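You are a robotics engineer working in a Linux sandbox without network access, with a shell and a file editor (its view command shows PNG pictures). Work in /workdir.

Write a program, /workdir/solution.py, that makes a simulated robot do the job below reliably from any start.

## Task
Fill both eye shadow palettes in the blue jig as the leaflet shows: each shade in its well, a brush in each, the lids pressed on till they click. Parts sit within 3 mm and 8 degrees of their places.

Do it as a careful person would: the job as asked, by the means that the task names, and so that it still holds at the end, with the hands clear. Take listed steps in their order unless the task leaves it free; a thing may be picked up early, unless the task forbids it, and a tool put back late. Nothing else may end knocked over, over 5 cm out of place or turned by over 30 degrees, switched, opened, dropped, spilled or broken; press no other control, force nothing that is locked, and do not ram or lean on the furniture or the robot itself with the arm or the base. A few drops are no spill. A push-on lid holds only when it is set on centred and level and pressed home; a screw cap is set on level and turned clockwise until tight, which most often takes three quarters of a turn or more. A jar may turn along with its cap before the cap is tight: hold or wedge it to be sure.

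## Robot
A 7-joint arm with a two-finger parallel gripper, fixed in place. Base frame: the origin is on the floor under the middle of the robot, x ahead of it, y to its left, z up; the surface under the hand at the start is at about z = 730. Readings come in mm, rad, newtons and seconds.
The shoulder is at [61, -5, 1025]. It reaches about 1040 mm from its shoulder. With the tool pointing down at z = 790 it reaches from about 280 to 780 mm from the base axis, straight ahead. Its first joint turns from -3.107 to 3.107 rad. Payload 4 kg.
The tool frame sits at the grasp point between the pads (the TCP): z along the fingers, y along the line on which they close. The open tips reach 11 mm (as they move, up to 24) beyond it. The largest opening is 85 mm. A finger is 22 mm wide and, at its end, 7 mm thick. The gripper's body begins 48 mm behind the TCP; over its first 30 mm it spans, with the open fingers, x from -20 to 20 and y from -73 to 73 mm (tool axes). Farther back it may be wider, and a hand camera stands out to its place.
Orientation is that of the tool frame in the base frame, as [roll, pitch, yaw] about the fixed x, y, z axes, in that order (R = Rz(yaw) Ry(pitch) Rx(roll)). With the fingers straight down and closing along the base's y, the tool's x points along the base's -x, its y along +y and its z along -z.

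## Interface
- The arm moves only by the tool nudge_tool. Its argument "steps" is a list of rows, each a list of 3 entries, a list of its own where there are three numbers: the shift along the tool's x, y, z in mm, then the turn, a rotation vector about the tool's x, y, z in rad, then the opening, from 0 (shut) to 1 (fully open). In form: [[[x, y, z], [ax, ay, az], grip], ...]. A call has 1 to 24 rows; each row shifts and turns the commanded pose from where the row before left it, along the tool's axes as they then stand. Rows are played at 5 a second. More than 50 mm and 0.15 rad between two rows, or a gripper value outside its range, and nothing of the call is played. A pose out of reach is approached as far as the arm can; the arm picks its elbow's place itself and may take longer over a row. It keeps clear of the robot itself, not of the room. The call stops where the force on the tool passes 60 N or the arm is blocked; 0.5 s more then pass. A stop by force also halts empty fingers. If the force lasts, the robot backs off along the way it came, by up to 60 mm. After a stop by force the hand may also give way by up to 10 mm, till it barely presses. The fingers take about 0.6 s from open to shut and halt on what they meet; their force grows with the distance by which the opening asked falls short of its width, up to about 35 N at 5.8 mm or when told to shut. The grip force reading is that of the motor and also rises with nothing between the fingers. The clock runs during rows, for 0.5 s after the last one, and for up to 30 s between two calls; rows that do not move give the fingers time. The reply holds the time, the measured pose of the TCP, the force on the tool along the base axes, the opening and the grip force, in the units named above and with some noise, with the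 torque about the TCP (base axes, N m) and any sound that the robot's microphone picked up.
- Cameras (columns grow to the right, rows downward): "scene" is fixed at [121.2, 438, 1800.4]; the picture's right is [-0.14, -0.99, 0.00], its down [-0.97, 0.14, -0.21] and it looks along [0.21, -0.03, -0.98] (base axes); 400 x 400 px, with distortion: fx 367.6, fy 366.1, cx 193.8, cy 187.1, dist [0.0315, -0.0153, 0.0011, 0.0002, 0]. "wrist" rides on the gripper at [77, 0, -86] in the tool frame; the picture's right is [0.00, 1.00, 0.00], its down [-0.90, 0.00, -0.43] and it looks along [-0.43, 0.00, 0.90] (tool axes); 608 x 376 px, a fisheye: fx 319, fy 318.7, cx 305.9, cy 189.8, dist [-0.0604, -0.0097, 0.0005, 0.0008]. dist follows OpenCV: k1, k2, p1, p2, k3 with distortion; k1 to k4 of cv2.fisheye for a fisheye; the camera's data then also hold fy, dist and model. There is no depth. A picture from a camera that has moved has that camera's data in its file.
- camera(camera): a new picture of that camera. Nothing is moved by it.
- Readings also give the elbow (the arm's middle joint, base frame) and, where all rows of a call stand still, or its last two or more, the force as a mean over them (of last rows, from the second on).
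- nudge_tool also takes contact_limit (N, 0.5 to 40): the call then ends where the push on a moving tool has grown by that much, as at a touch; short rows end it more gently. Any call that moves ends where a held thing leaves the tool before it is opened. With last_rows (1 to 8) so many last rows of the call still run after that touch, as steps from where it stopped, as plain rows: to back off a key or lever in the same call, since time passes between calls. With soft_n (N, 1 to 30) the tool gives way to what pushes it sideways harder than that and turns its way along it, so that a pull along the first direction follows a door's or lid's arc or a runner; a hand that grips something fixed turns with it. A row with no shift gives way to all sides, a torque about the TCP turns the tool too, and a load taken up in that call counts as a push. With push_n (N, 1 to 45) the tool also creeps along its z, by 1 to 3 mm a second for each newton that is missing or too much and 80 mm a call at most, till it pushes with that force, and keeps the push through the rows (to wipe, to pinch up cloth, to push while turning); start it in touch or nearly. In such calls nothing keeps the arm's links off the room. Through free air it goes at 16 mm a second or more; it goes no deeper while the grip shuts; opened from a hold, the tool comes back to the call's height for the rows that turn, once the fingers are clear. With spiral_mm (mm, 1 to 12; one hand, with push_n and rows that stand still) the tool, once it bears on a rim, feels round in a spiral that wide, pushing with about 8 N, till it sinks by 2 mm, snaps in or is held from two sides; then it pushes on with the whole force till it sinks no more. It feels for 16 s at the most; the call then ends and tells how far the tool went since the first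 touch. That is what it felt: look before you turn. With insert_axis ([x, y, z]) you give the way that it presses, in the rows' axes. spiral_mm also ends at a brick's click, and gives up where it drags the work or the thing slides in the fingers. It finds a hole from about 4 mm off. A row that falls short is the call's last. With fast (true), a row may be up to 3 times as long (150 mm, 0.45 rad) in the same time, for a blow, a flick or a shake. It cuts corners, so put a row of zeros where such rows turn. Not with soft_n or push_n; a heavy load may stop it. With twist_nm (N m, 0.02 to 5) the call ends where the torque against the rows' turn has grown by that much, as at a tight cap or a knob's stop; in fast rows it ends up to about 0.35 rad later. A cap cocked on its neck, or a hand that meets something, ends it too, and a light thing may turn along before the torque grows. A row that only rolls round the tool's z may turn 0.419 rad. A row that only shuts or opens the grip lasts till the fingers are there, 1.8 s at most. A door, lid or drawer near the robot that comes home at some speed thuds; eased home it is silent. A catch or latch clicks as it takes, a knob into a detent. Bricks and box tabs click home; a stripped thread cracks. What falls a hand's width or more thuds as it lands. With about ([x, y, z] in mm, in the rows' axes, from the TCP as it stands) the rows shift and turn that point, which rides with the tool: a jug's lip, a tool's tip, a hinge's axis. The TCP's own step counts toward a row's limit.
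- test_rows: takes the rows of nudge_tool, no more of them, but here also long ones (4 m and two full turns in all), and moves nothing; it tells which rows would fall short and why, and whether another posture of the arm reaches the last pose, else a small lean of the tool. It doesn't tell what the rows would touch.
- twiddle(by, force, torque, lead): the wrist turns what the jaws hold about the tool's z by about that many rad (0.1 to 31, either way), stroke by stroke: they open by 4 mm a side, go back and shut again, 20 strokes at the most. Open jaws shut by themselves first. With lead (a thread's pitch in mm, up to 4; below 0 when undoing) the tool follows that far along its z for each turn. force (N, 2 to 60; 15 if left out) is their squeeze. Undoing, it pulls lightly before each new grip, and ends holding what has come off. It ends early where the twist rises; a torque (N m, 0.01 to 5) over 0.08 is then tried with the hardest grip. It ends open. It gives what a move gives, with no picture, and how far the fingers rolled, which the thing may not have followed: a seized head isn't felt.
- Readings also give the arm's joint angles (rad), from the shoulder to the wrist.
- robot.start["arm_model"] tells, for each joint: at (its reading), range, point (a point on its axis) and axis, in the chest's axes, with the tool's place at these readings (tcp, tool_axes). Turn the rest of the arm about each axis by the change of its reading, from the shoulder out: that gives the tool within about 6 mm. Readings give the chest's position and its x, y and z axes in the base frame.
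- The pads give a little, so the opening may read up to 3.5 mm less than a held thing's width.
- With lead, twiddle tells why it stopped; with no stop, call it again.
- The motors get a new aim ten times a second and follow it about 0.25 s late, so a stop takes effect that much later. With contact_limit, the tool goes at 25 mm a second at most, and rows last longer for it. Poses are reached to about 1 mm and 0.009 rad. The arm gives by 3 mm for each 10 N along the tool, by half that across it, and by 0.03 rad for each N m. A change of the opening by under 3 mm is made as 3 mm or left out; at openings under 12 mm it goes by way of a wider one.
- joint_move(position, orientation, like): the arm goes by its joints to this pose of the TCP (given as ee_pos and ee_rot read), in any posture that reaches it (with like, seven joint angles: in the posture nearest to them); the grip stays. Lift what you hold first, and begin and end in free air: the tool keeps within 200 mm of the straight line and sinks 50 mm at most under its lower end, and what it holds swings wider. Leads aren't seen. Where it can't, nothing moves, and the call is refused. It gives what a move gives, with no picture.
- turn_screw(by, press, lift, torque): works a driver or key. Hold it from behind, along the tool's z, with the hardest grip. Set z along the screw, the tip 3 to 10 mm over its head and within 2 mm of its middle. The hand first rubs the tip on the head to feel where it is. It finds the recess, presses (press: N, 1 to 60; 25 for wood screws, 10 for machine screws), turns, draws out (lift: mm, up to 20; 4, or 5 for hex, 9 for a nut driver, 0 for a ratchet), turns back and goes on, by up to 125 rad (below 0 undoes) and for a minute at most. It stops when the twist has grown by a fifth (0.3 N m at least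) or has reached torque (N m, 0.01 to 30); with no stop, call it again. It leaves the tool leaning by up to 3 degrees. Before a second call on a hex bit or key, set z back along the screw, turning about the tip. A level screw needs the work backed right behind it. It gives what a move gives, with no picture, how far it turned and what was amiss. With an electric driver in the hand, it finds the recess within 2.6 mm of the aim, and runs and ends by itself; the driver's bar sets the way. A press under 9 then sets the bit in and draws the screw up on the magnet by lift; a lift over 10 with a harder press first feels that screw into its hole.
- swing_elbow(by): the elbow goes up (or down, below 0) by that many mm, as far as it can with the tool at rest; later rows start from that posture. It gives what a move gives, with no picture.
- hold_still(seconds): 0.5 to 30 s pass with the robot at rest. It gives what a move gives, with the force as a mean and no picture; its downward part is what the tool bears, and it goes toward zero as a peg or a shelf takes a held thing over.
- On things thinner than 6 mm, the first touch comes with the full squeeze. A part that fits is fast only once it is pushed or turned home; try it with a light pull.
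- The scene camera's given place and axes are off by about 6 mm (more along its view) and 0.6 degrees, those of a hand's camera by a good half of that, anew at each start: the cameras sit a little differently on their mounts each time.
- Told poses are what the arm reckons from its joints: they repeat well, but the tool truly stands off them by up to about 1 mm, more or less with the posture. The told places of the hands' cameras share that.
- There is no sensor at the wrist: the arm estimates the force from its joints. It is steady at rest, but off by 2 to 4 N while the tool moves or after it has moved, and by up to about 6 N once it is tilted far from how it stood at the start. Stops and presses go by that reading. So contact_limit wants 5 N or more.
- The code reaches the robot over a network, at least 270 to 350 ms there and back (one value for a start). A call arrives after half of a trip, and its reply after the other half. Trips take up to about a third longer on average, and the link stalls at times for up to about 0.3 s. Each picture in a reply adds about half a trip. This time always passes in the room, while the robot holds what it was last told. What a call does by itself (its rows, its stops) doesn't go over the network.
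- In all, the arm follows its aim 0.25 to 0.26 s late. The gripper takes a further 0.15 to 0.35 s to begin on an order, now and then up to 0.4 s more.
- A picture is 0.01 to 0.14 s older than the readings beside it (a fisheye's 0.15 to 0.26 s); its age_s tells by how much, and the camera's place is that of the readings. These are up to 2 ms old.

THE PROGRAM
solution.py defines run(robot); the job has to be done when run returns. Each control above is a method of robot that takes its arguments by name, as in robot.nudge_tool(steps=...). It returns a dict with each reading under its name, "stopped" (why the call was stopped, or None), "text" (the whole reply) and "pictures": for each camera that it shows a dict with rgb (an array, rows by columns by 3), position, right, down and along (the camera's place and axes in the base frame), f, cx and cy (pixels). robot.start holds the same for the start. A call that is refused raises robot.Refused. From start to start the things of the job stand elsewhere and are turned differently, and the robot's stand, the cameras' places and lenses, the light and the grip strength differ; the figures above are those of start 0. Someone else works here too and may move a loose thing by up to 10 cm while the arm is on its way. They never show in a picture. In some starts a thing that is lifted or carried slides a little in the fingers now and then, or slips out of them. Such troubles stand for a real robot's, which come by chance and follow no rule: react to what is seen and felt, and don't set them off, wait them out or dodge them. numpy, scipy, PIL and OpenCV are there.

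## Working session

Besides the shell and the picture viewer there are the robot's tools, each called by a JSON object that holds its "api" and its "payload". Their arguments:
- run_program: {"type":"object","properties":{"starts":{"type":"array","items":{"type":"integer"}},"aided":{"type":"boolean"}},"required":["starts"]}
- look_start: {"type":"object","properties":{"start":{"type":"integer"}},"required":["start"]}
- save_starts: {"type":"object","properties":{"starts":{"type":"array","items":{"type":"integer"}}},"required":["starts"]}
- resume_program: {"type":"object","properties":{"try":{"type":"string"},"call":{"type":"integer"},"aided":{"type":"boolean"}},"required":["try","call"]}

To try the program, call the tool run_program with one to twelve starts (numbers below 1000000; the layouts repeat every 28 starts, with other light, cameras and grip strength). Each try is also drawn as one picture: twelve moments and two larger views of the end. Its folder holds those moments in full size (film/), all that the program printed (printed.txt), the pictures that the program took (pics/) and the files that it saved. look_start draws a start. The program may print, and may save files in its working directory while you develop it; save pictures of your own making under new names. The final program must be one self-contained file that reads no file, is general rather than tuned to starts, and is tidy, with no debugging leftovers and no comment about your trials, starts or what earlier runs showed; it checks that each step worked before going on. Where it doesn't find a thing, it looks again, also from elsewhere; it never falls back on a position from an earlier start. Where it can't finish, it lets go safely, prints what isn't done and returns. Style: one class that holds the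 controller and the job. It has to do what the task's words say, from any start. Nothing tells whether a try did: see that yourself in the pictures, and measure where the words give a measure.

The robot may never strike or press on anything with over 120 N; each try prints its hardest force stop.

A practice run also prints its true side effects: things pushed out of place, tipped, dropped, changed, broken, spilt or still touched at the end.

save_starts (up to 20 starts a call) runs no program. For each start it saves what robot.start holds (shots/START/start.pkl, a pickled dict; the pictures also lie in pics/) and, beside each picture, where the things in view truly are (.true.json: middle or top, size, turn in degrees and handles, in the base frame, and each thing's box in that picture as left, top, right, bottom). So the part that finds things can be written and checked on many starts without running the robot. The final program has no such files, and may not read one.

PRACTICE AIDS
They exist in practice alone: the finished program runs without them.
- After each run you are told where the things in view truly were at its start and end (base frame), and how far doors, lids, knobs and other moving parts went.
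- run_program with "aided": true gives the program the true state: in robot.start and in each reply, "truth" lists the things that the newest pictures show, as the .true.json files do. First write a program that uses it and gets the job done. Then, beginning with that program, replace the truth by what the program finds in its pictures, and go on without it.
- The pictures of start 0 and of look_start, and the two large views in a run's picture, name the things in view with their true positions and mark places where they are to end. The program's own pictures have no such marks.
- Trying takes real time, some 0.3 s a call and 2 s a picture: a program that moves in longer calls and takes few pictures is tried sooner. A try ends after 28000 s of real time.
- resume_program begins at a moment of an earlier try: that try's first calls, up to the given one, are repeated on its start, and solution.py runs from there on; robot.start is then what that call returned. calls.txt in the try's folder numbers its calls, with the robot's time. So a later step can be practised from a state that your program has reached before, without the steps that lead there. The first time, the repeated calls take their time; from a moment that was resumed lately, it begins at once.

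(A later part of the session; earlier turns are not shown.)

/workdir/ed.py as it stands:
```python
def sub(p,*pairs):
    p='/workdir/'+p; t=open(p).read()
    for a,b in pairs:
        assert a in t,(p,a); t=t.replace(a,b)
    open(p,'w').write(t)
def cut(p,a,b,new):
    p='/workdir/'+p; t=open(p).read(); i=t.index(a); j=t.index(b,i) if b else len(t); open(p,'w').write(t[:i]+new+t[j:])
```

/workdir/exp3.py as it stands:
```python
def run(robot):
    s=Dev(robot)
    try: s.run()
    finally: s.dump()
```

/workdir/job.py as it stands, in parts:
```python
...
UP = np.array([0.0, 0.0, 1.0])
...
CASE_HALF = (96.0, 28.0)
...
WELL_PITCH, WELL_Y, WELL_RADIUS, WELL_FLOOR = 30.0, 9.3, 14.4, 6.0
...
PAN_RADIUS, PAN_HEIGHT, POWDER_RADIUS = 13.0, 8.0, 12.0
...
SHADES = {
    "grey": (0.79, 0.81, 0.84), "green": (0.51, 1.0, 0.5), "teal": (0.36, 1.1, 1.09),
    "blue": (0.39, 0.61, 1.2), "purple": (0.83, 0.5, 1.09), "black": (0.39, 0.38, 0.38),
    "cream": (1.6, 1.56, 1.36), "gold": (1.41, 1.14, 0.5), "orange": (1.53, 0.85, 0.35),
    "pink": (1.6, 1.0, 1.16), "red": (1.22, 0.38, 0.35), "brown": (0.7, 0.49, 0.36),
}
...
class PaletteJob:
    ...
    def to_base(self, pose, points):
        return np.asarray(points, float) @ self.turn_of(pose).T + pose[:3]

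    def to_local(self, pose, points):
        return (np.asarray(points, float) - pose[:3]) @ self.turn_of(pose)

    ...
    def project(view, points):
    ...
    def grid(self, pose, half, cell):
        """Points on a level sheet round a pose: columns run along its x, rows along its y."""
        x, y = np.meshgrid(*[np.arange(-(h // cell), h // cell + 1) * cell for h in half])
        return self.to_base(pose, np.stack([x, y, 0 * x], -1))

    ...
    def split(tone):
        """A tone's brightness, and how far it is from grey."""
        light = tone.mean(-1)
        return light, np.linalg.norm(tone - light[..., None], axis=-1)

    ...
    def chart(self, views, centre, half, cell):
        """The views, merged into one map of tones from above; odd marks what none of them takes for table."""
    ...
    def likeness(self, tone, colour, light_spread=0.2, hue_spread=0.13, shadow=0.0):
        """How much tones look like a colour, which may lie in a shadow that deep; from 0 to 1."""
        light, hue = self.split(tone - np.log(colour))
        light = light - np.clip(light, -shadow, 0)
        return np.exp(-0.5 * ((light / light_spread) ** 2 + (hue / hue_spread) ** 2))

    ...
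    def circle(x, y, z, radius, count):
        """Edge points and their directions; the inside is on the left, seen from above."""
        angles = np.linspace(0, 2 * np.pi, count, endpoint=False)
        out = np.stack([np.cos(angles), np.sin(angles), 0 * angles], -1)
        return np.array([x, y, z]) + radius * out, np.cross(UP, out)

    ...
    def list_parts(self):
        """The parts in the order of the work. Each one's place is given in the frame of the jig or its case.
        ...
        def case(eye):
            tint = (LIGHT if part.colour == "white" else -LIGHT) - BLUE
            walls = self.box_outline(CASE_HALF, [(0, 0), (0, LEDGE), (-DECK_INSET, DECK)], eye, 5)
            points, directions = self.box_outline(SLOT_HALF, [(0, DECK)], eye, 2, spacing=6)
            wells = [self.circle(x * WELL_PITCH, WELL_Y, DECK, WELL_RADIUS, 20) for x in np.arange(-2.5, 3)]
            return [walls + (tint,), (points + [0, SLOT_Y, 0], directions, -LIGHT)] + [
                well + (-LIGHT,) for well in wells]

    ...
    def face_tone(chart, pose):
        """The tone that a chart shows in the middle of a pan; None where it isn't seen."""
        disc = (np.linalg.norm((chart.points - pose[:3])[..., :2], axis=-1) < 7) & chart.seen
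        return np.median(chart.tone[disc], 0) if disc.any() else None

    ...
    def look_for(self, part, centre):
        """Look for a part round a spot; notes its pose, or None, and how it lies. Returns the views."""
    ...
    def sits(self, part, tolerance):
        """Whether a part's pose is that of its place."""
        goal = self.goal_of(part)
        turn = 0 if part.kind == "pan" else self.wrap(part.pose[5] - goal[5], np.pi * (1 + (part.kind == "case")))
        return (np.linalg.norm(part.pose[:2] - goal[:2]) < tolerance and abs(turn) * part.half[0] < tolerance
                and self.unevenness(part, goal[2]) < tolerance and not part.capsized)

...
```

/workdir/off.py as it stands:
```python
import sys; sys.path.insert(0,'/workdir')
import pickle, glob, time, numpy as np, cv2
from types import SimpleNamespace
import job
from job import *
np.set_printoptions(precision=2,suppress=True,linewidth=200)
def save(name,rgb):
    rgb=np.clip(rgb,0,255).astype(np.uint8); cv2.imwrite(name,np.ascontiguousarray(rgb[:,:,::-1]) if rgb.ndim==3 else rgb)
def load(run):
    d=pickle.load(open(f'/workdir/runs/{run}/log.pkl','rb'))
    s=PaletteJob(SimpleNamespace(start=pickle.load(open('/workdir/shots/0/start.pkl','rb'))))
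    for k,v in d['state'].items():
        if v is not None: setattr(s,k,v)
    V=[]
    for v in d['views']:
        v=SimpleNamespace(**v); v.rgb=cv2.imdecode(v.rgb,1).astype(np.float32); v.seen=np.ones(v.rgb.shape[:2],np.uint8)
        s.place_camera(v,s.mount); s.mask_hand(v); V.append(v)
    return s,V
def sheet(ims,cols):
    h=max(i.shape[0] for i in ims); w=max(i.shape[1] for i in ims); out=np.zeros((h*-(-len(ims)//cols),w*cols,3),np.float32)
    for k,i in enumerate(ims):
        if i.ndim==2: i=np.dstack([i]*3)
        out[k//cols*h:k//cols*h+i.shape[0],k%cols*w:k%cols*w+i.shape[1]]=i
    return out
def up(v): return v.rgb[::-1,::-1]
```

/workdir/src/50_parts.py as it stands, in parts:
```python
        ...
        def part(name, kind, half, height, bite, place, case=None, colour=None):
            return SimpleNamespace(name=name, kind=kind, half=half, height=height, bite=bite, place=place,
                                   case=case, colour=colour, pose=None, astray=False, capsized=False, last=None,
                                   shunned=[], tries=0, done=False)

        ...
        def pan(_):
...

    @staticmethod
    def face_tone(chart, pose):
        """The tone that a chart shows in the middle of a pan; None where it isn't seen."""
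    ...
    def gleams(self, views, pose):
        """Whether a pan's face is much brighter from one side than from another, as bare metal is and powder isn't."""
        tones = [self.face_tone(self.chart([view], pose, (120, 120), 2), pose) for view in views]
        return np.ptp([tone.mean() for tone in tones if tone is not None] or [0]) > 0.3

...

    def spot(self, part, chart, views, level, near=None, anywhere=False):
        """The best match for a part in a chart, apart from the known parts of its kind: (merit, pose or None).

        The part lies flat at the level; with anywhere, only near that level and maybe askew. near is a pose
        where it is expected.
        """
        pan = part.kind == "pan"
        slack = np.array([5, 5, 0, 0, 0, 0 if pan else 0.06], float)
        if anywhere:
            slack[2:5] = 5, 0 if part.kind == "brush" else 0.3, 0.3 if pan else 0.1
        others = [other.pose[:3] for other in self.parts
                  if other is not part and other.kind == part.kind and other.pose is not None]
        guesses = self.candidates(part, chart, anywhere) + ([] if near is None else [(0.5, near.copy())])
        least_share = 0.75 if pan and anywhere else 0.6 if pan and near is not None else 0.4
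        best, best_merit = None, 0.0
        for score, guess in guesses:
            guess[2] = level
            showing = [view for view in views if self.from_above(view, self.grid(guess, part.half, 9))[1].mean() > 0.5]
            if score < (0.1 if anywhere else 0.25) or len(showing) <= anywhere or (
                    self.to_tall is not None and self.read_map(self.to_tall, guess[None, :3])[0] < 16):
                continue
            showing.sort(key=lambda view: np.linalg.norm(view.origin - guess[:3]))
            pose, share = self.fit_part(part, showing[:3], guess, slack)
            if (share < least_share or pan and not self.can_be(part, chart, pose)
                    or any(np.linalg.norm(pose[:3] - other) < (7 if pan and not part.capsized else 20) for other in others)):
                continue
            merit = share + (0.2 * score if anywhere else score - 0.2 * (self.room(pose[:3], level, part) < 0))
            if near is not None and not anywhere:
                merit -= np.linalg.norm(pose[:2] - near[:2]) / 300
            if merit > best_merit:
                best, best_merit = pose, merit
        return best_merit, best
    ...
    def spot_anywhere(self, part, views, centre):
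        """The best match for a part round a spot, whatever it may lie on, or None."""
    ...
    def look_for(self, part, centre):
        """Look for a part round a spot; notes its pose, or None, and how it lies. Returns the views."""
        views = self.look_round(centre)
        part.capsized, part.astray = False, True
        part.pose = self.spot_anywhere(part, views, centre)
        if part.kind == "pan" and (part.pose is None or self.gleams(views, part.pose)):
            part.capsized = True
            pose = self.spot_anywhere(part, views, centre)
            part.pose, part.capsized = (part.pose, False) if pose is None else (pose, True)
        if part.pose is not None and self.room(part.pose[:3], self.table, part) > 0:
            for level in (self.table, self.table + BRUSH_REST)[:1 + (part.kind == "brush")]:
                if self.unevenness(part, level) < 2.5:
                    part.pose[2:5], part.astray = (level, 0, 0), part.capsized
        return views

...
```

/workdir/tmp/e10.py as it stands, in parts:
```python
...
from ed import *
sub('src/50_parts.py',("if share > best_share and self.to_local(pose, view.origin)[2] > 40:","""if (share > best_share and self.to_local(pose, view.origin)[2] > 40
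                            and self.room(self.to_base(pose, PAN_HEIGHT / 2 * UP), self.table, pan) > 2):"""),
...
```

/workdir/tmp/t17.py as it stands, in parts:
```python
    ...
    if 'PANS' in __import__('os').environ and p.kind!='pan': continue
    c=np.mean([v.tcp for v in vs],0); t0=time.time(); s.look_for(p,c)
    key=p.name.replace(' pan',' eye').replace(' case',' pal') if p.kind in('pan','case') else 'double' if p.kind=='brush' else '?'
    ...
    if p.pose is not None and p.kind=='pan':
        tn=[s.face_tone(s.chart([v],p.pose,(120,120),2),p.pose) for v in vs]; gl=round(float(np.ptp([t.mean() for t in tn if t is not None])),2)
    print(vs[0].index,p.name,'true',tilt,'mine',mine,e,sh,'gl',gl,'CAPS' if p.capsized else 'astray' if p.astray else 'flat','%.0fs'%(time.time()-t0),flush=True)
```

```bash
cd /workdir && cat > tmp/t27.py <<'E'
import sys; sys.path.insert(0,'/workdir')
from off import *
# parts that sit in their places: are they found there by look_for?
for a in sys.argv[1:]:
    run,i=a.split(':'); i=int(i); s,V=load(run); s.parts=s.list_parts(); vs=[v for v in V if i<=v.index<i+3]
    shares={}; fp=s.fit_part
    def spy(*a,**k):
        p,sh=fp(*a,**k); shares[tuple(p[:2].round(3))]=sh; return p,sh
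    s.fit_part=spy; s.look_round=lambda c:vs; c=np.mean([v.tcp for v in vs],0); out=[]
    for p in s.parts:
        for q in s.parts: q.pose=vs[0].poses[q.name]
        if p.kind not in('pan','brush') or p.pose is None or p.case.pose is None or not s.sits(p,2.6): continue
        far=np.linalg.norm(p.pose[:2]-c[:2]); p.pose=None; s.look_for(p,c)
        out.append(f"{p.colour or 'brush'}({far:.0f}) "+('NONE' if p.pose is None else f"{shares.get(tuple(p.pose[:2].round(3)),-1):.2f}{'' if s.sits(p,2.6) else ' NOTSIT'}{' CAPS' if p.capsized else ''}")); p.capsized=False
    print(a,', '.join(out),flush=True)
E
python3 tmp/t27.py 016_start40:81 016_start40:102 015_start7:54 015_start7:70 & python3 tmp/t27.py 014_start13r:142 014_start13r:122 014_start2r:271 014_start2r:158; wait
```

```text
016_start40:81 grey(93) 0.90, green(72) 1.00, teal(59) 1.00, blue(58) 1.00, purple(71) 1.00
016_start40:102 grey(37) 0.90 NOTSIT, green(30) 1.00, teal(46) 1.00, blue(72) 1.00, purple(100) 1.00
014_start13r:142 grey(112) 0.83, green(82) 1.00, teal(52) 1.00, blue(22) 1.00, purple(9) NONE, black(39) NONE, cream(141) NONE, gold(120) 1.00, orange(102) 1.00, pink(90) 1.00
015_start7:54 grey(177) 0.78, green(152) 1.00, teal(129) 1.00, blue(111) 1.00, purple(97) 1.00, black(92) 1.00, cream(153) 1.00 NOTSIT CAPS, gold(123) 1.00, orange(93) 1.00, pink(63) 1.00, red(32) 1.00
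014_start13r:122 grey(100) 0.90, green(122) 1.00, teal(147) 1.00, blue(173) 1.00 NOTSIT CAPS, purple(200) 1.00 NOTSIT CAPS, black(229) 1.00 NOTSIT CAPS, cream(67) 1.00 NOTSIT, gold(97) 1.00
014_start2r:271 grey(124) 0.97, teal(82) 1.00, blue(70) 1.00, black(82) 1.00, cream(107) 0.94, gold(77) 1.00, orange(50) 1.00, pink(27) 1.00
015_start7:70 grey(109) 1.00, green(95) 1.00, teal(90) NONE, blue(95) NONE, purple(108) 1.00, black(127) 0.99 NOTSIT CAPS, cream(60) 0.97, gold(31) 1.00, pink(30) 1.00, red(59) 1.00, brown(89) 0.95, brush(68) 0.77, brush(29) 0.89
014_start2r:158 grey(161) 0.94, teal(107) 1.00, blue(82) 1.00
```

```bash
cd /workdir && cat > tmp/t28.py <<'E'
import sys; sys.path.insert(0,'/workdir')
from off import *
ims=[]
for a in sys.argv[1:]:
    run,i,name=a.split(':'); i=int(i); s,V=load(run); s.parts=s.list_parts(); vs=[v for v in V if i<=v.index<i+3]
    s.look_round=lambda c:vs; c=np.mean([v.tcp for v in vs],0)
    for q in s.parts: q.pose=vs[0].poses[q.name]
    p=[p for p in s.parts if p.name==name+' pan'][0]; true=p.pose; p.pose=None; s.look_for(p,c)
    q=true if p.pose is None else p.pose
    print(a,p.capsized,p.pose,'jig',s.to_local(s.jig,q[:3]),'true',s.to_local(s.jig,true[:3]),[None if (t:=s.face_tone(s.chart([v],q,(120,120),2),q)) is None else np.exp(t).round(2).tolist() for v in vs],'unknown',[o.name for o in s.parts if o.pose is None])
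    for v in vs:
        px=s.project(v,q[:3]+8*UP); im=cv2.getRectSubPix(v.rgb,(100,100),tuple(map(float,px))); ims.append(cv2.resize(im,None,fx=2,fy=2,interpolation=cv2.INTER_CUBIC))
save('tmp/a.png',sheet(ims,6))
E
python3 tmp/t28.py 014_start13r:122:blue 015_start7:54:cream 014_start13r:142:purple 014_start13r:142:black 014_start13r:122:cream 016_start40:102:grey
```

```text
014_start13r:122:blue True [312.69 349.63 747.22   0.21  -0.13  -0.79] jig [-80.31 -56.95  16.92] true [15.14 54.4  12.  ] [[1.5, 0.8, 0.33], [1.59, 0.84, 0.34], [1.62, 0.87, 0.35]] unknown ['orange pan']
015_start7:54:cream True [263.14 500.75 742.99   0.02  -0.03   5.5 ] jig [-72.76 -35.15  11.95] true [-74.75 -34.92  12.  ] [None, [1.61, 1.59, 1.41], [1.57, 1.58, 1.42]] unknown ['brown pan']
014_start13r:142:purple False None jig [44.78 55.27 12.  ] true [44.78 55.27 12.  ] [[0.57, 0.35, 0.77], [0.67, 0.4, 0.86], [0.66, 0.38, 0.8]] unknown ['purple pan', 'red pan']
014_start13r:142:black False None jig [75.28 55.08 12.  ] true [75.28 55.08 12.  ] [[0.96, 0.33, 0.32], [0.36, 0.34, 0.33], [0.31, 0.29, 0.29]] unknown ['black pan', 'red pan']
014_start13r:122:cream False [312.14 350.09 748.24   0.16  -0.04  -0.79] jig [-81.03 -57.02  17.94] true [-74.2  -35.45  12.  ] [[1.5, 0.8, 0.33], [1.59, 0.85, 0.34], [1.6, 0.85, 0.34]] unknown ['orange pan']
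016_start40:102:grey False [432.29 459.57 744.19   0.12   0.01  -0.78] jig [-73.71  55.    13.59] true [-74.69  54.45  12.  ] [[0.75, 0.77, 0.8], [0.74, 0.75, 0.78], [0.7, 0.72, 0.75]] unknown []
```

View /workdir/tmp/a.png

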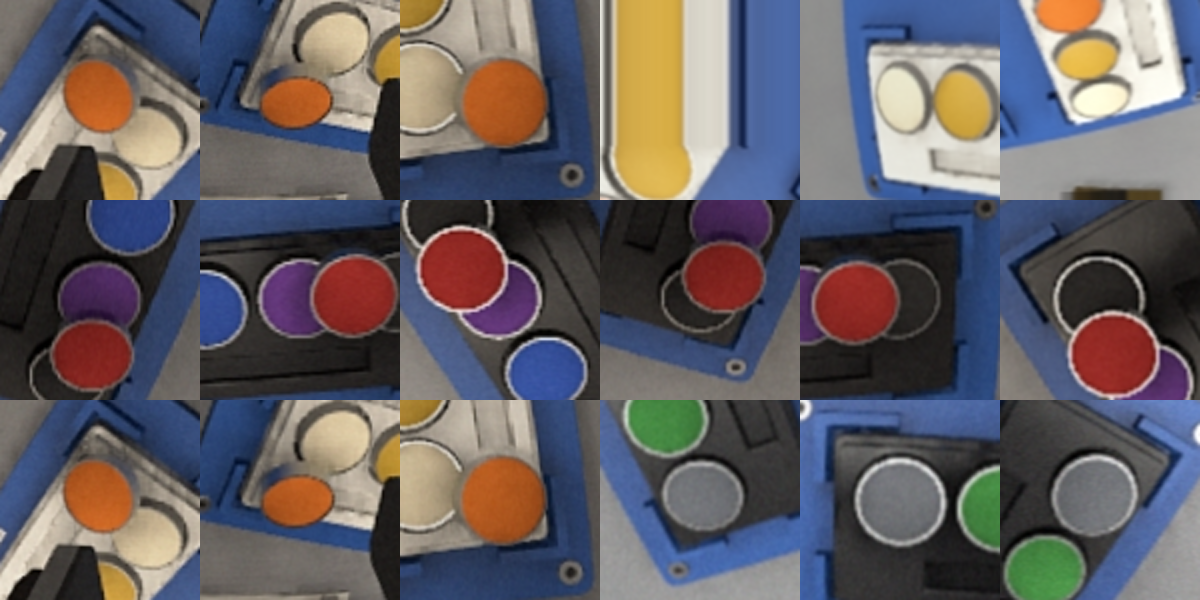

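```bash
cd /workdir && cat > tmp/e11.py <<'E'
import sys; sys.path.insert(0,'/workdir')
from ed import *
cut('src/50_parts.py','    @staticmethod\n    def face_tone(','    def spot(self','''    def face_tones(self, views, pose):
        """The tone of the middle of a pan's face, in each of the views that show it."""
        middle = self.to_base(pose, PAN_HEIGHT * UP)
        points = self.grid(np.r_[middle, 0, 0, 0], (150, 150), 3)
        disc = np.linalg.norm(points - middle, axis=-1) < 7
        found = [self.tones(view, points) for view in views]
        return np.array([np.median(tone[disc & seen], 0) for tone, seen in found if (disc & seen).any()])

    def can_be(self, pan, views, pose):
        """Whether a match can be this pan: it has the right shade and isn't sunk into the table or a case."""
        tones = self.face_tones(views, pose)
        rim = self.to_base(pose, self.circle(0, 0, 0, PAN_RADIUS, 12)[0])
        cases = [part.pose for part in self.parts if part.kind == "case" and part.pose is not None]
        if not len(tones) or rim[:, 2].min() < self.table - 4 or any(
                (np.abs(self.to_local(case, rim)) < [*CASE_HALF, WELL_FLOOR - 2]).all(1).any() for case in cases):
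            return False
        # A bare underside has no hue; from some side it is brighter than grey powder, from some darker than cream.
        light, hue = self.split(tones)
        bare = np.median(hue) < 0.06 and light.max() > 0 and light.min() < 0.3
        if pan.capsized:
            return bare and np.hypot(*pose[3:5]) < 0.75
        likes = {name: self.likeness(np.median(tones, 0), colour, shadow=0.4) for name, colour in SHADES.items()}
        return likes[pan.colour] == max(*likes.values(), 0.2) and not (bare and pan.last is not None)

''')
sub('src/50_parts.py',("self.can_be(part, chart, pose)","self.can_be(part, showing[:3], pose)"),
('''        if part.kind == "pan" and (part.pose is None or self.gleams(views, part.pose)):
            part.capsized = True
            pose = self.spot_anywhere(part, views, centre)
            part.pose, part.capsized = (part.pose, False) if pose is None else (pose, True)
''','''        if part.kind == "pan" and part.pose is None:
            part.capsized = True
            part.pose = self.spot_anywhere(part, views, centre)
'''),
("least_share = 0.75 if pan and anywhere else","least_share = 0.72 if pan and anywhere else"))
sub('tmp/t17.py',("tn=[s.face_tone(s.chart([v],p.pose,(120,120),2),p.pose) for v in vs]; gl=round(float(np.ptp([t.mean() for t in tn if t is not None])),2)","gl=np.array(s.split(s.face_tones(vs,p.pose))).round(2).tolist()"),("t0=time.time(); s.look_for","t0=time.time(); p.last=c; s.look_for"))
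sub('tmp/t27.py',("p.pose=None; s.look_for","p.pose=None; p.last=c; s.look_for"))
E
python3 tmp/e11.py && ./build.sh exp3.py && cat tmp/t8.py && (PANS=1 python3 tmp/t17.py 014_start13r > tmp/o1.txt;  python3 tmp/t17.py 018_start3 13 16 20 23 27 30 >> tmp/o1.txt;  python3 tmp/t17.py 018_start40 13 16 20 23 27 30 >> tmp/o1.txt ) & (PANS=1 python3 tmp/t17.py 014_start2r > tmp/o2.txt; python3 tmp/t17.py 016_start40 34 45 78 102 >> tmp/o2.txt); wait; cat tmp/o1.txt tmp/o2.txt
```

```text
import sys; sys.path.insert(0,'/workdir')
from off import *
ims=[]
for r in sys.argv[1:]:
    s,V=load(r); it=iter(V[7:12]); s.look_from=lambda *a:next(it); s.rise_to=lambda h:None
    s.parts=s.list_parts(); s.to_tall=s.rest=None
    t0=time.time(); s.survey(V[1:7]); T={}
    for v in V[:12]:
        for t in v.truth: T.setdefault(t['name'].replace(' eye shadow',' pan').replace('palette ','').replace('double-ended ',''),[]).append(t['centre'][:2])
    out=[]
    for p in s.parts:
        if p.pose is None: out.append(p.name+' MISSING'); continue
        key=p.kind if p.kind in('lid','brush') else p.name
        e=min(np.hypot(*(np.array(T[key])-p.pose[:2]).T)) if key in T else 0
        g=s.plan_grip(p)
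        if p.kind=='case':
            yaw=[t['yaw'] for v in V[:12] for t in v.truth if t['name'].startswith(p.colour+' pal')][0]; d=np.degrees(s.wrap(p.pose[5]-np.radians(yaw)))
            if abs(d)>1.5: out.append(f'{p.name} YAW {d:.0f}')
        if p.kind=='lid': out.append('lid%s'%s.to_local(s.jig,p.pose[:3])[:2].round().astype(int))
        if e>2.5 or g.lean<0 or g.rough or g.gap<2*p.half[1]+8: out.append(f"{p.name.replace(' of the','').replace(' case','').replace(' pan','')} e{e:.0f} l{g.lean:.2f} g{g.gap:.0f}"+(' ROUGH' if g.rough else '')+' hz%.0f'%s.hazard(np.r_[g.point,g.heading,g.lean][None])[0])
    print(r[4:],'%.0fs'%(time.time()-t0),' | '.join(out))
    im=np.dstack([np.minimum(s.to_tall*3,255),np.minimum(s.to_edge*8,255),0*s.to_tall]).astype(np.uint8).copy()
    for p in s.parts:
        if p.pose is None: continue
        box=s.to_local(s.jig,s.to_base(p.pose,np.array([(a*p.half[0],b*p.half[1],0) for a,b in((1,1),(1,-1),(-1,-1),(-1,1))])))
        cv2.polylines(im,[(box[:,:2]/2+[330,200]).round().astype(np.int32)],True,(255,255,255) if p.colour=='grey' else (0,0,255),2)
    ims.append(cv2.resize(im[::-1],None,fx=.5,fy=.5,interpolation=cv2.INTER_AREA))
save('tmp/a.png',sheet(ims,4))
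33 grey pan true 0 mine 9 [0, 0, 0] 0.83 gl [[-0.4000000059604645, -0.4000000059604645, -0.4300000071525574], [0.07999999821186066, 0.07999999821186066, 0.07000000029802322]] astray 8s
40 green pan true 0 mine 1 [-1, 0, 1] 1.0 gl [[-0.5899999737739563, -0.5699999928474426, -0.6700000166893005], [0.5600000023841858, 0.5600000023841858, 0.5600000023841858]] astray 3s
47 teal pan true 0 mine 0 [-1, 1, 0] 1.0 gl [[-0.33000001311302185, -0.25999999046325684, -0.2800000011920929], [0.8899999856948853, 0.9200000166893005, 0.9399999976158142]] flat 3s
54 blue pan true 0 mine 0 [0, 0, 0] 1.0 gl [[-0.4699999988079071, -0.4300000071525574, -0.47999998927116394], [0.8100000023841858, 0.7900000214576721, 0.800000011920929]] flat 5s
61 purple pan true 0 mine 1 [-1, -1, 0] 1.0 gl [[-0.2800000011920929, -0.20000000298023224, -0.25], [0.5699999928474426, 0.5699999928474426, 0.5799999833106995]] astray 4s
64 purple pan true 0 mine 1 [0, 0, 0] 1.0 gl [[-0.4000000059604645, -0.4099999964237213, -0.4699999988079071], [0.5899999737739563, 0.5799999833106995, 0.5899999737739563]] astray 3s
71 black pan true 16 mine 17 [-1, 0, 1] 1.0 gl [[-0.9800000190734863, -0.9900000095367432, -1.0099999904632568], [0.009999999776482582, 0.009999999776482582, 0.019999999552965164]] astray 7s
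78 cream pan true 18 mine 17 [-1, 0, 1] 0.99 gl [[0.3499999940395355, 0.38999998569488525, 0.3700000047683716], [0.14000000059604645, 0.1599999964237213, 0.15000000596046448]] astray 7s
81 cream pan true 18 mine 18 [-2, 0, 1] 1.0 gl [[0.3799999952316284, 0.38999998569488525, 0.33000001311302185], [0.14000000059604645, 0.15000000596046448, 0.14000000059604645]] astray 6s
112 gold pan true 0 mine 0 [-1, 0, 0] 1.0 gl [[-0.1899999976158142, -0.25, -0.23000000417232513], [0.7900000214576721, 0.9100000262260437, 0.8199999928474426]] astray 4s
115 gold pan true 0 mine 0 [-1, 0, 0] 1.0 gl [[-0.12999999523162842, -0.11999999731779099, -0.1599999964237213], [0.7900000214576721, 0.8399999737739563, 0.75]] astray 4s
122 orange pan true 11 mine 10 [0, 1, 0] 1.0 gl [[-0.33000001311302185, -0.30000001192092896, -0.27000001072883606], [1.0800000429153442, 1.090000033378601, 1.090000033378601]] astray 4s
125 orange pan true 11 mine 9 [0, 0, 1] 1.0 gl [[-0.4300000071525574, -0.49000000953674316, -0.550000011920929], [1.090000033378601, 1.0700000524520874, 1.090000033378601]] astray 4s
132 pink pan true 0 mine 0 [-1, 0, 1] 1.0 gl [[0.12999999523162842, 0.12999999523162842, 0.07999999821186066], [0.36000001430511475, 0.36000001430511475, 0.36000001430511475]] astray 5s
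135 pink pan true 0 mine 1 [0, 0, 0] 1.0 gl [[0.2199999988079071, 0.23000000417232513, 0.05999999865889549], [0.3499999940395355, 0.3499999940395355, 0.36000001430511475]] astray 4s
142 red pan true 0 mine 0 [0, 0, 0] 1.0 gl [[-0.75, -0.6800000071525574, -0.7400000095367432], [1.0, 0.9800000190734863, 0.9800000190734863]] astray 4s
149 brown pan true 180 mine 0 [-1, 1, 0] 1.0 gl [[0.3499999940395355, 0.09000000357627869, 0.6299999952316284], [0.019999999552965164, 0.009999999776482582, 0.05999999865889549]] CAPS 7s
152 brown pan true 180 mine 0 [-1, 0, 0] 0.99 gl [[0.550000011920929, 0.15000000596046448, 0.1899999976158142], [0.05000000074505806, 0.009999999776482582, 0.019999999552965164]] CAPS 10s
13 grey pan true 180 mine 0 [1, 0, 0] 1.0 gl [[0.5199999809265137, 0.46000000834465027, 0.15000000596046448], [0.029999999329447746, 0.009999999776482582, 0.019999999552965164]] CAPS 9s
16 grey pan true 0 mine 0 [1, -1, 0] 0.95 gl [[-0.23999999463558197, -0.20000000298023224, -0.15000000596046448], [0.03999999910593033, 0.03999999910593033, 0.03999999910593033]] flat 5s
20 cream pan true 180 mine 0 [1, -1, 0] 1.0 gl [[0.36000001430511475, 0.2800000011920929, 0.09000000357627869], [0.009999999776482582, 0.009999999776482582, 0.009999999776482582]] CAPS 10s
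23 cream pan true 0 mine 0 [1, 0, 0] 1.0 gl [[0.38999998569488525, 0.41999998688697815, 0.3700000047683716], [0.14000000059604645, 0.15000000596046448, 0.1599999964237213]] flat 4s
27 black pan true 180 mine 0 [0, 0, 0] 0.99 gl [[0.4399999976158142, 0.5, 0.09000000357627869], [0.029999999329447746, 0.009999999776482582, 0.009999999776482582]] CAPS 9s
30 black pan true 0 mine 0 [0, 0, 0] 0.94 gl [[-0.9800000190734863, -0.9399999976158142, -0.8700000047683716], [0.019999999552965164, 0.019999999552965164, 0.009999999776482582]] flat 5s
13 grey pan true 180 mine 0 [0, 1, 1] 1.0 gl [[0.20000000298023224, 0.47999998927116394, 0.5600000023841858], [0.009999999776482582, 0.009999999776482582, 0.009999999776482582]] CAPS 11s
16 grey pan true 0 mine 0 [0, 0, 1] 0.98 gl [[-0.17000000178813934, -0.17000000178813934, -0.23999999463558197], [0.03999999910593033, 0.029999999329447746, 0.03999999910593033]] flat 5s
20 cream pan true 180 mine 0 [1, 0, 1] 1.0 gl [[0.5099999904632568, 0.4399999976158142, 0.1599999964237213], [0.009999999776482582, 0.009999999776482582, 0.019999999552965164]] CAPS 10s
23 cream pan true 0 mine 0 [0, 0, 1] 0.96 gl [[0.36000001430511475, 0.4300000071525574, 0.44999998807907104], [0.1599999964237213, 0.15000000596046448, 0.15000000596046448]] flat 3s
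27 black pan true 180 mine 0 [0, 1, 1] 0.99 gl [[0.10999999940395355, 0.10999999940395355, 0.46000000834465027], [0.019999999552965164, 0.009999999776482582, 0.0]] CAPS 13s
30 black pan true 0 mine 0 [1, 1, 1] 1.0 gl [[-0.9300000071525574, -0.9399999976158142, -1.0199999809265137], [0.029999999329447746, 0.029999999329447746, 0.019999999552965164]] flat 7s
33 grey pan true 0 mine 7 [1, 0, 1] 0.83 gl [[-0.36000001430511475, -0.4300000071525574, -0.3499999940395355], [0.07000000029802322, 0.07999999821186066, 0.07999999821186066]] astray 8s
36 grey pan true 0 mine 4 [0, 0, 1] 0.98 gl [[-0.20999999344348907, -0.23000000417232513, -0.3100000023841858], [0.05999999865889549, 0.05000000074505806, 0.07000000029802322]] astray 7s
43 green pan true 180 mine 0 [0, 1, 1] 0.94 gl [[0.3499999940395355, -0.20999999344348907, 0.4300000071525574], [0.019999999552965164, 0.029999999329447746, 0.0]] CAPS 9s
46 green pan true 180 mine 0 [-1, 1, 1] 0.95 gl [[0.2800000011920929, 0.5], [0.019999999552965164, 0.009999999776482582]] CAPS 9s
138 teal pan true 0 mine 1 [0, 0, 1] 1.0 gl [[-0.33000001311302185, -0.3799999952316284, -0.33000001311302185], [0.9100000262260437, 0.9200000166893005, 0.9100000262260437]] astray 4s
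141 teal pan true 0 mine 1 [0, 0, 1] 1.0 gl [[-0.38999998569488525, -0.38999998569488525, -0.3499999940395355], [0.9100000262260437, 0.9200000166893005, 0.9100000262260437]] astray 3s
148 blue pan true 0 mine 1 [0, 0, 1] 1.0 gl [[-0.46000000834465027, -0.49000000953674316, -0.5], [0.7799999713897705, 0.7799999713897705, 0.7799999713897705]] astray 5s
151 blue pan true 0 mine 1 [0, 0, 1] 1.0 gl [[-0.44999998807907104, -0.44999998807907104, -0.47999998927116394], [0.7799999713897705, 0.7799999713897705, 0.7900000214576721]] astray 5s
158 purple pan true 19 mine 20 [-1, 0, 1] 1.0 gl [[-0.28999999165534973, -0.25999999046325684, -0.3499999940395355], [0.5600000023841858, 0.5600000023841858, 0.5600000023841858]] astray 3s
161 purple pan true 19 mine 20 [0, 0, 1] 1.0 gl [[-0.1899999976158142, -0.20000000298023224, -0.27000001072883606], [0.550000011920929, 0.5600000023841858, 0.5600000023841858]] astray 3s
165 purple pan true 29 mine 29 [0, 0, 1] 1.0 gl [[-0.4699999988079071, -0.3700000047683716, -0.4099999964237213], [0.5699999928474426, 0.5600000023841858, 0.5600000023841858]] astray 3s
169 purple pan true 29 mine 29 [0, 0, 1] 0.98 gl [[-0.4399999976158142, -0.3499999940395355, -0.38999998569488525], [0.5699999928474426, 0.550000011920929, 0.5600000023841858]] astray 3s
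193 black pan true 0 mine 0 [0, 0, 1] 1.0 gl [[-0.9599999785423279, -0.949999988079071, -0.9700000286102295], [0.009999999776482582, 0.009999999776482582, 0.009999999776482582]] astray 6s
200 cream pan true 18 mine 17 [-1, 1, 2] 1.0 gl [[0.4099999964237213, 0.4300000071525574, 0.3400000035762787], [0.14000000059604645, 0.1599999964237213, 0.12999999523162842]] astray 6s
203 cream pan true 18 mine 0 [65, 34, -2] 0.95 gl [[0.28999999165534973, 0.5], [0.019999999552965164, 0.019999999552965164]] CAPS 15s
243 gold pan true 0 mine 0 [-1, 1, 1] 0.81 gl [[-0.18000000715255737, -0.20000000298023224, -0.10000000149011612], [0.6899999976158142, 0.8299999833106995, 0.800000011920929]] flat 5s
247 gold pan true 20 mine 20 [0, 0, 1] 1.0 gl [[-0.36000001430511475, -0.4399999976158142, -0.3700000047683716], [0.7699999809265137, 0.8899999856948853, 0.8799999952316284]] astray 3s
254 orange pan true 0 mine 1 [0, 0, 1] 1.0 gl [[-0.25999999046325684, -0.38999998569488525, -0.28999999165534973], [1.0700000524520874, 1.0800000429153442, 1.0800000429153442]] astray 4s
257 orange pan true 0 mine 1 [0, 0, 1] 1.0 gl [[-0.3199999928474426, -0.30000001192092896, -0.3199999928474426], [1.0700000524520874, 1.0700000524520874, 1.059999942779541]] astray 3s
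264 pink pan true 0 mine 0 [0, 0, 1] 1.0 gl [[0.18000000715255737, 0.18000000715255737, 0.10000000149011612], [0.36000001430511475, 0.36000001430511475, 0.36000001430511475]] flat 3s
271 red pan true 26 mine 27 [0, 0, 1] 1.0 gl [[-0.8999999761581421, -0.9399999976158142, -0.9399999976158142], [0.949999988079071, 0.9599999785423279, 0.9399999976158142]] astray 3s
274 red pan true 26 mine 26 [0, 0, 1] 1.0 gl [[-0.9100000262260437, -0.9700000286102295, -0.9200000166893005], [0.949999988079071, 0.9399999976158142, 0.949999988079071]] astray 4s
370 brown pan true 40 mine 40 [0, 0, 1] 0.95 gl [[-1.1699999570846558, -1.1299999952316284, -1.0399999618530273], [0.4300000071525574, 0.4099999964237213, 0.4300000071525574]] astray 5s
373 brown pan true 40 mine 40 [1, 0, 1] 0.91 gl [[-0.8500000238418579, -0.5899999737739563, -0.9200000166893005], [0.4099999964237213, 0.1599999964237213, 0.4099999964237213]] astray 5s
34 black pan true 180 mine 0 [0, 0, 1] 1.0 gl [[0.10999999940395355, 0.03999999910593033, 0.5], [0.019999999552965164, 0.019999999552965164, 0.009999999776482582]] CAPS 14s
45 black pan true 180 mine 8 [0, 0, 0] 0.98 gl [[0.09000000357627869, 0.029999999329447746, 0.5], [0.019999999552965164, 0.029999999329447746, 0.009999999776482582]] CAPS 14s
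78 black pan true 180 mine 0 [0, 0, 1] 0.99 gl [[0.07000000029802322, -0.0, 0.5099999904632568], [0.019999999552965164, 0.019999999552965164, 0.009999999776482582]] CAPS 13s
102 black pan true 180 mine None None None gl None CAPS 14s
```

```bash
cd /workdir && cat > tmp/e12.py <<'E'
import sys; sys.path.insert(0,'/workdir')
from ed import *
sub('src/50_parts.py',("light.max() > 0 and light.min() < 0.3\n","light.max() > 0\n"),
("        return likes[pan.colour] == max(*likes.values(), 0.2) and not (bare and pan.last is not None)\n","        capsized = pan.last is not None and bare and light.min() < 0.3\n        return likes[pan.colour] == max(*likes.values(), 0.2) and not capsized\n"))
sub('tmp/t17.py',("np.array(s.split(s.face_tones(vs,p.pose))).round(2)","np.array(s.split(s.face_tones(vs,p.pose)),float).round(2)"))
E
python3 tmp/e12.py && ./build.sh exp3.py && python3 tmp/t8.py 010_start0 010_start16 010_start3 010_start9 012_start13 014_start2 015_start5 015_start6 015_start7 015_start9 > tmp/o1.txt & sleep 3; python3 tmp/t8.py 016_start32 016_start36 016_start38 016_start39 016_start40 016_start42 018_start3 019_start5 019_start9 009_start1 > tmp/o2.txt; wait; cat tmp/o1.txt tmp/o2.txt
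```

```text
start32 17s blue e0 l-0.24 g38 hz0 | lid[-138  161] | lid[-254   30]
start36 17s black e0 l-0.24 g38 hz0 | lid[-288  121] | lid black e0 l-0.48 g68 hz1 | lid[-286   31]
start38 18s grey e3 l0.00 g38 hz0 | lid[-262  103] | lid[-299   23]
start39 16s lid[-155  124] | lid black e0 l-0.16 g68 hz12 | lid[-282    1]
start40 18s lid[-266   19] | lid[-280  142]
start42 17s lid[-194  128] | lid[-274   19]
start3 17s lid[-257  249] | lid[-286   15]
start5 15s lid[-200  122] | lid black e0 l-0.56 g74 ROUGH hz0 | lid[-240   30] | lid white e0 l-0.08 g68 hz0
start9 16s purple e2 l-0.64 g38 hz0 | gold e1 l-0.08 g38 hz0 | lid[-231  175] | lid black e0 l-0.64 g82 ROUGH hz26 | lid[-229   19] | lid white e0 l-0.16 g68 hz0Traceback (most recent call last):
  File "/workdir/tmp/t8.py", line 7, in <module>
    t0=time.time(); s.survey(V[1:7]); T={}
                    ~~~~~~~~^^^^^^^^
  File "/workdir/job.py", line 722, in survey
    views = list(views) + [self.look_from(x + shift, y - abs(shift) / 2, 200, turn) for x, y, turn in (
                           ~~~~~~~~~~~~~~^^^^^^^^^^^^^^^^^^^^^^^^^^^^^^^^^^^^^^^^^^
  File "/workdir/tmp/t8.py", line 5, in <lambda>
    s,V=load(r); it=iter(V[7:12]); s.look_from=lambda *a:next(it); s.rise_to=lambda h:None
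                                                         ~~~~^^^^
StopIteration
Traceback (most recent call last):
  File "/workdir/tmp/t8.py", line 5, in <module>
    s,V=load(r); it=iter(V[7:12]); s.look_from=lambda *a:next(it); s.rise_to=lambda h:None
        ~~~~^^^
  File "/workdir/off.py", line 10, in load
    d=pickle.load(open(f'/workdir/runs/{run}/log.pkl','rb'))
                  ~~~~^^^^^^^^^^^^^^^^^^^^^^^^^^^^^^^^^^^^^
FileNotFoundError: [Errno 2] No such file or directory: '/workdir/runs/009_start1/log.pkl'
```

```bash
cd /workdir && ls runs/*/log.pkl | tr '\n' ' '; python3 tmp/t8.py 012_start13 012_start16 013_start3 014_start2 > tmp/o1.txt & python3 tmp/t8.py 015_start5 015_start6 015_start7 015_start9 > tmp/o2.txt; wait; cat tmp/o1.txt tmp/o2.txt
```

```text
runs/004_start8/log.pkl runs/006_start0/log.pkl runs/006_start13/log.pkl runs/006_start3/log.pkl runs/006_start9/log.pkl runs/007_start1/log.pkl runs/007_start13/log.pkl runs/007_start16/log.pkl runs/007_start2/log.pkl runs/007_start4/log.pkl runs/007_start5/log.pkl runs/007_start6/log.pkl runs/007_start7/log.pkl runs/008_start1/log.pkl runs/010_start0/log.pkl runs/010_start16/log.pkl runs/010_start3/log.pkl runs/010_start9/log.pkl runs/011_start0/log.pkl runs/012_start13/log.pkl runs/012_start16/log.pkl runs/012_start3/log.pkl runs/012_start9/log.pkl runs/013_start16/log.pkl runs/013_start3/log.pkl runs/013_start9/log.pkl runs/014_start13/log.pkl runs/014_start13r/log.pkl runs/014_start2/log.pkl runs/014_start2r/log.pkl runs/015_start5/log.pkl runs/015_start6/log.pkl runs/015_start7/log.pkl runs/015_start9/log.pkl runs/016_start32/log.pkl runs/016_start36/log.pkl runs/016_start38/log.pkl runs/016_start39/log.pkl runs/016_start40/log.pkl runs/016_start40r/log.pkl runs/016_start42/log.pkl runs/017_start40/log.pkl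 runs/018_start3/log.pkl runs/018_start40/log.pkl runs/019_start5/log.pkl runs/019_start9/log.pkl start13 17s teal e1 l-0.48 g38 hz1 | lid[-276  246] | lid[-295   34]
start16 18s lid[-297  203] | lid black e0 l-0.64 g68 ROUGH hz0 | lid[-265   22]
start3 17s lid[-257  248] | lid[-286   14]
start2 19s lid[-250  112] | lid black e0 l-0.40 g68 hz0 | lid[-255   20]
start5 19s lid[-200  123] | lid black e0 l-0.56 g74 ROUGH hz0 | lid[-240   30] | lid white e0 l-0.08 g68 hz0
start6 18s lid[-195  131] | lid black e0 l-0.48 g82 ROUGH hz2 | lid[-240   16]
start7 16s lid[-69 160] | lid black e0 l-0.40 g68 hz13 | lid[-274   26]
start9 19s purple e1 l-0.64 g38 hz1 | gold e1 l-0.08 g38 hz0 | lid[-231  176] | lid black e0 l-0.64 g82 ROUGH hz26 | lid[-229   20] | lid white e0 l-0.16 g68 hz0
```

```bash
cd /workdir && for r in 012_start13 012_start16 012_start3 012_start9 013_start16 013_start3 013_start9 014_start13 014_start2 015_start5 015_start6 015_start7 015_start9 016_start32 016_start36 016_start38 016_start39 016_start40 016_start42; do ./st.py -a $r | grep "^lid.* m[0-9]" | sed "s/^/${r} /; s/start//" | cut -c1-190; done; sed -n '/BRING lid of the black/,/BRING lid of the white/p' runs/016_start39/trace.txt | sed -n '/measure_grip/,$p' | cut -c1-150 | head -24
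```

```text
012_13 lid blackC   l0.24 m61(0.6,-0.9,-1.2 t-0,-0 s1.00) T4.7 T7.1 !click True b62(0.4,0.8,0.0 t0,0 s1.00)
012_13 lid whiteC   m64(0.6,-0.3,-1.2 t0,1 s1.00) T4.6 T6.9 !click True b65(-0.1,0.2,0.0 t0,0 s1.00)
014_13 lid blackC   m304(-0.4,0.1,-0.1 t-1,-1 s0.86) T5.2 b305(0.2,0.0,0.0 t0,0 s0.84) T6.8 !click True
015_5 lid blackC   m66(0.1,0.2,0.0 t0,-1 s1.00) T5.1 b67(0.2,0.1,0.0 t0,0 s0.94) T7.0 !click True
015_5 lid whiteC   l-0.08 m71(-0.1,0.2,-0.1 t0,-1 s0.98) T5.3 b72(0.0,0.2,0.0 t0,0 s0.98) T7.0 !click True
015_6 lid blackC   l87(0.5,-1.6,0.0 t-2,-1 s0.67) l87(-0.6,0.4,0.0 t0,0 s0.52) m90(0.5,-0.4,-0.6 t0,-0 s1.00) T4.7 b91(-0.4,-0.2,0.0 t0,0 s0.88) T6.2 !click True
015_6 lid whiteC   l93(0.5,-1.4,0.0 t-3,-5 s0.71) l93(-1.0,-0.4,0.0 t0,0 s0.58) m95(0.4,-0.4,-0.9 t-0,-0 s0.98) T4.6 b96(-1.5,-0.2,0.0 t0,0 s0.98) T6.2 !click True
015_7 lid blackC   l-0.40 l-0.32 m66(-0.1,-0.2,-0.1 t-0,-0 s1.00) T5.1 b67(-0.1,-0.1,0.0 t0,0 s1.00) T6.8 !click True
015_7 lid whiteC   m76(-0.3,-0.0,-0.3 t0,0 s1.00) T7.6 m77(-0.0,0.1,-0.0 t-0,-0 s0.99) T4.8 b78(-0.0,0.2,0.0 t0,0 s1.00) T6.8 !click True
015_9 lid blackC   m66(0.1,0.2,0.0 t-0,-0 s1.00) T5.3 b67(0.8,0.0,0.0 t0,0 s0.95) T7.0 !click True
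015_9 lid whiteC   l-0.16 m71(0.3,0.3,0.2 t0,-0 s0.98) T5.1 b72(0.1,0.1,0.0 t0,0 s0.99) T7.0 !click True
016_32 lid blackC   m71(0.5,-0.5,-0.3 t-0,1 s1.00) T5.0 b72(0.2,-0.2,0.0 t0,0 s0.92) T6.7 !click True
016_32 lid whiteC   m76(0.1,-0.1,-0.5 t-0,-1 s1.00) T5.4 b77(0.2,0.1,0.0 t0,0 s0.96) T6.6 !click True
016_36 lid blackC   l-0.48 m63(-0.1,0.2,-0.7 t0,-0 s1.00) T4.8 b64(-0.1,-0.1,0.0 t0,0 s0.99) T6.8 !click True
016_36 lid whiteC   m68(0.4,-0.6,-0.6 t0,1 s0.97) T4.5 b69(0.3,-0.0,0.0 t0,0 s0.94) T6.7 !click True
016_38 lid blackC   l0.24 m67(0.4,-0.8,-1.7 t-0,0 s0.99) T3.5 b68(-0.4,0.6,0.0 t0,0 s1.00) T7.0 !click True
016_38 lid whiteC   m72(0.1,-0.5,-3.3 t-0,1 s0.97) T4.6 b73(0.2,-0.4,0.0 t0,0 s0.99) T7.0 !click True
016_39 lid blackC   l-0.16 m63(0.2,0.1,0.2 t-0,-0 s0.96) T7.2 m64(-0.1,-0.1,0.1 t-0,-0 s1.00) T7.1 m65(-0.1,-0.1,0.1 t-0,-0 s1.00) T5.5 b66(0.5,-0.6,0.0 t0,0 s0.97) T7.0 !click True
016_39 lid whiteC   m70(0.0,0.0,0.2 t-0,-1 s0.99) T5.2 b71(-0.1,0.3,0.0 t0,0 s0.96) T6.8 !click True
016_40 lid whiteC   l0.08 m141(-0.7,0.5,-0.3 t0,-1 s0.99) T5.0 b142(-0.1,-0.1,0.0 t0,0 s0.99) T7.0 !click True
016_42 lid blackC   m64(0.3,-0.2,-0.4 t-0,-1 s1.00) T4.7 b65(0.1,0.0,0.0 t0,0 s0.99) T6.8 !click True
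016_42 lid whiteC   m69(0.3,-0.3,-0.7 t0,-1 s0.99) T4.1 b70(-0.5,0.6,0.0 t0,0 s0.95) T6.8 !click True
LOOK 63 measure_grip<place<bring
  fit [63] lid [370.98, 507.15, 765.05] [-0.12, -0.13, -45.18] moved [0.25, 0.12, 0.24] share 0.96
  mv 551.7 [363.26, 514.23, 774.12] h -45.4 l -0.17 err [0.54, -0.83, 0.58] [-0.31, -0.27] F [1.3, -0.9, -1.4] o 56.0 29.4 q [0.97, 0.93, 0.05, 1.31, 
  mv 553.3 [363.26, 514.23, 774.12] h -45.4 l -0.17 err [0.14, 0.57, -0.92] [0.25, 0.25] F [0.9, 0.2, -0.7] o 56.0 29.8 q [0.98, 0.94, 0.05, 1.3, -0.2
  mv 554.9 [363.26, 514.23, 774.12] h -45.4 l -0.17 err [-0.16, 0.07, 0.18] [-0.2, -0.27] F [-0.4, 0.8, -2.3] o 56.0 29.8 q [0.97, 0.93, 0.05, 1.31, -
  mv 557.7 [363.26, 514.23, 762.62] h -45.4 l -0.17 err [0.14, -0.23, 7.18] [-0.12, 0.59] F [1.0, -0.9, -1.0] o 56.0 29.5 q [0.98, 0.94, 0.05, 1.31, -
  mv 558.7 [363.4, 514.0, 783.8] h -45.4 l -0.17 err [-0.9, 0.6, 0.2] [-0.09, -0.1] F [0.2, -0.2, -1.0] o 56.0 29.7 q [0.97, 0.92, 0.04, 1.3, -0.26, 0
LOOK 64 measure_grip<place<bring
  fit [64] lid [370.28, 506.86, 760.65] [-0.29, -0.02, -45.46] moved [-0.05, -0.07, 0.14] share 1.0
  mv 562.1 [363.35, 514.27, 774.0] h -45.39 l -0.17 err [-0.45, -0.07, 0.6] [-0.11, 0.02] F [-0.2, 0.3, -1.2] o 56.0 30.0 q [0.97, 0.94, 0.04, 1.3, -0
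  mv 563.7 [363.35, 514.27, 774.0] h -45.39 l -0.17 err [0.05, 0.43, 0.2] [-0.08, 0.36] F [0.3, 1.3, -1.3] o 56.0 29.9 q [0.97, 0.93, 0.04, 1.31, -0.2
  mv 565.3 [363.35, 514.27, 774.0] h -45.39 l -0.17 err [0.25, 0.43, 0.2] [0.41, 0.02] F [0.7, 0.6, -0.8] o 56.0 29.8 q [0.97, 0.94, 0.04, 1.3, -0.26,
  mv 568.0 [363.35, 514.27, 762.5] h -45.39 l -0.17 err [0.25, -0.37, 7.1] [0.08, 0.02] F [0.7, -1.1, -0.8] o 56.0 29.9 q [0.96, 0.94, 0.04, 1.31, -0.
  mv 568.9 [363.6, 513.9, 783.6] h -45.39 l -0.17 err [-0.3, 1.0, 0.4] [-0.04, 0.02] F [-0.8, 0.5, -1.1] o 56.0 29.6 q [0.97, 0.92, 0.04, 1.3, -0.26, 
LOOK 65 measure_grip<place<bring
  fit [65] lid [370.49, 507.12, 760.42] [-0.0, -0.19, -45.43] moved [-0.09, -0.13, 0.07] share 1.0
  mv 572.3 [363.48, 514.35, 773.95] h -45.35 l -0.18 err [-0.18, 0.25, 0.65] [-0.0, -0.21] F [0.9, -0.4, -0.9] o 56.0 29.5 q [0.96, 0.93, 0.03, 1.31, 
  mv 573.9 [363.48, 514.35, 773.95] h -45.35 l -0.18 err [0.02, 0.45, -0.55] [-0.11, 0.02] F [1.0, 0.3, -1.1] o 56.0 30.2 q [0.96, 0.94, 0.03, 1.29, -
  mv 575.5 [363.48, 514.35, 773.95] h -45.35 l -0.18 err [-0.18, 0.25, 0.65] [-0.07, 0.19] F [-0.9, -0.2, -0.2] o 56.0 30.1 q [0.96, 0.94, 0.03, 1.3, 
  mv 579.2 [363.48, 514.35, 762.45] h -45.35 l -0.18 err [-0.08, -0.55, 5.45] [0.02, 0.31] F [1.7, 0.7, -1.0] o 56.0 30.1 q [0.96, 0.94, 0.03, 1.31, -
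  mv 580.9 [363.4, 513.8, 767.9] h -45.35 l -0.18 err [0.0, 1.1, 0.1] [0.02, 0.31] F [0.5, 0.5, -0.6] o 63.2 0.1 q [0.96, 0.94, 0.03, 1.31, -0.25, 0.8
  mv 582.1 [363.4, 513.8, 817.9] h -45.35 l -0.18 err [-0.5, 0.0, -0.5] [0.02, -0.09] F [-0.2, -0.8, -2.7] o 63.2 0.0 q [0.96, 0.87, 0.02, 1.29, -0.24
LOOK 66 bring<bring<run
  fit [66] lid [371.3, 506.35, 742.94] [0.0, 0.0, 314.55] moved [0.5, -0.55, 0.0] share 0.97
```

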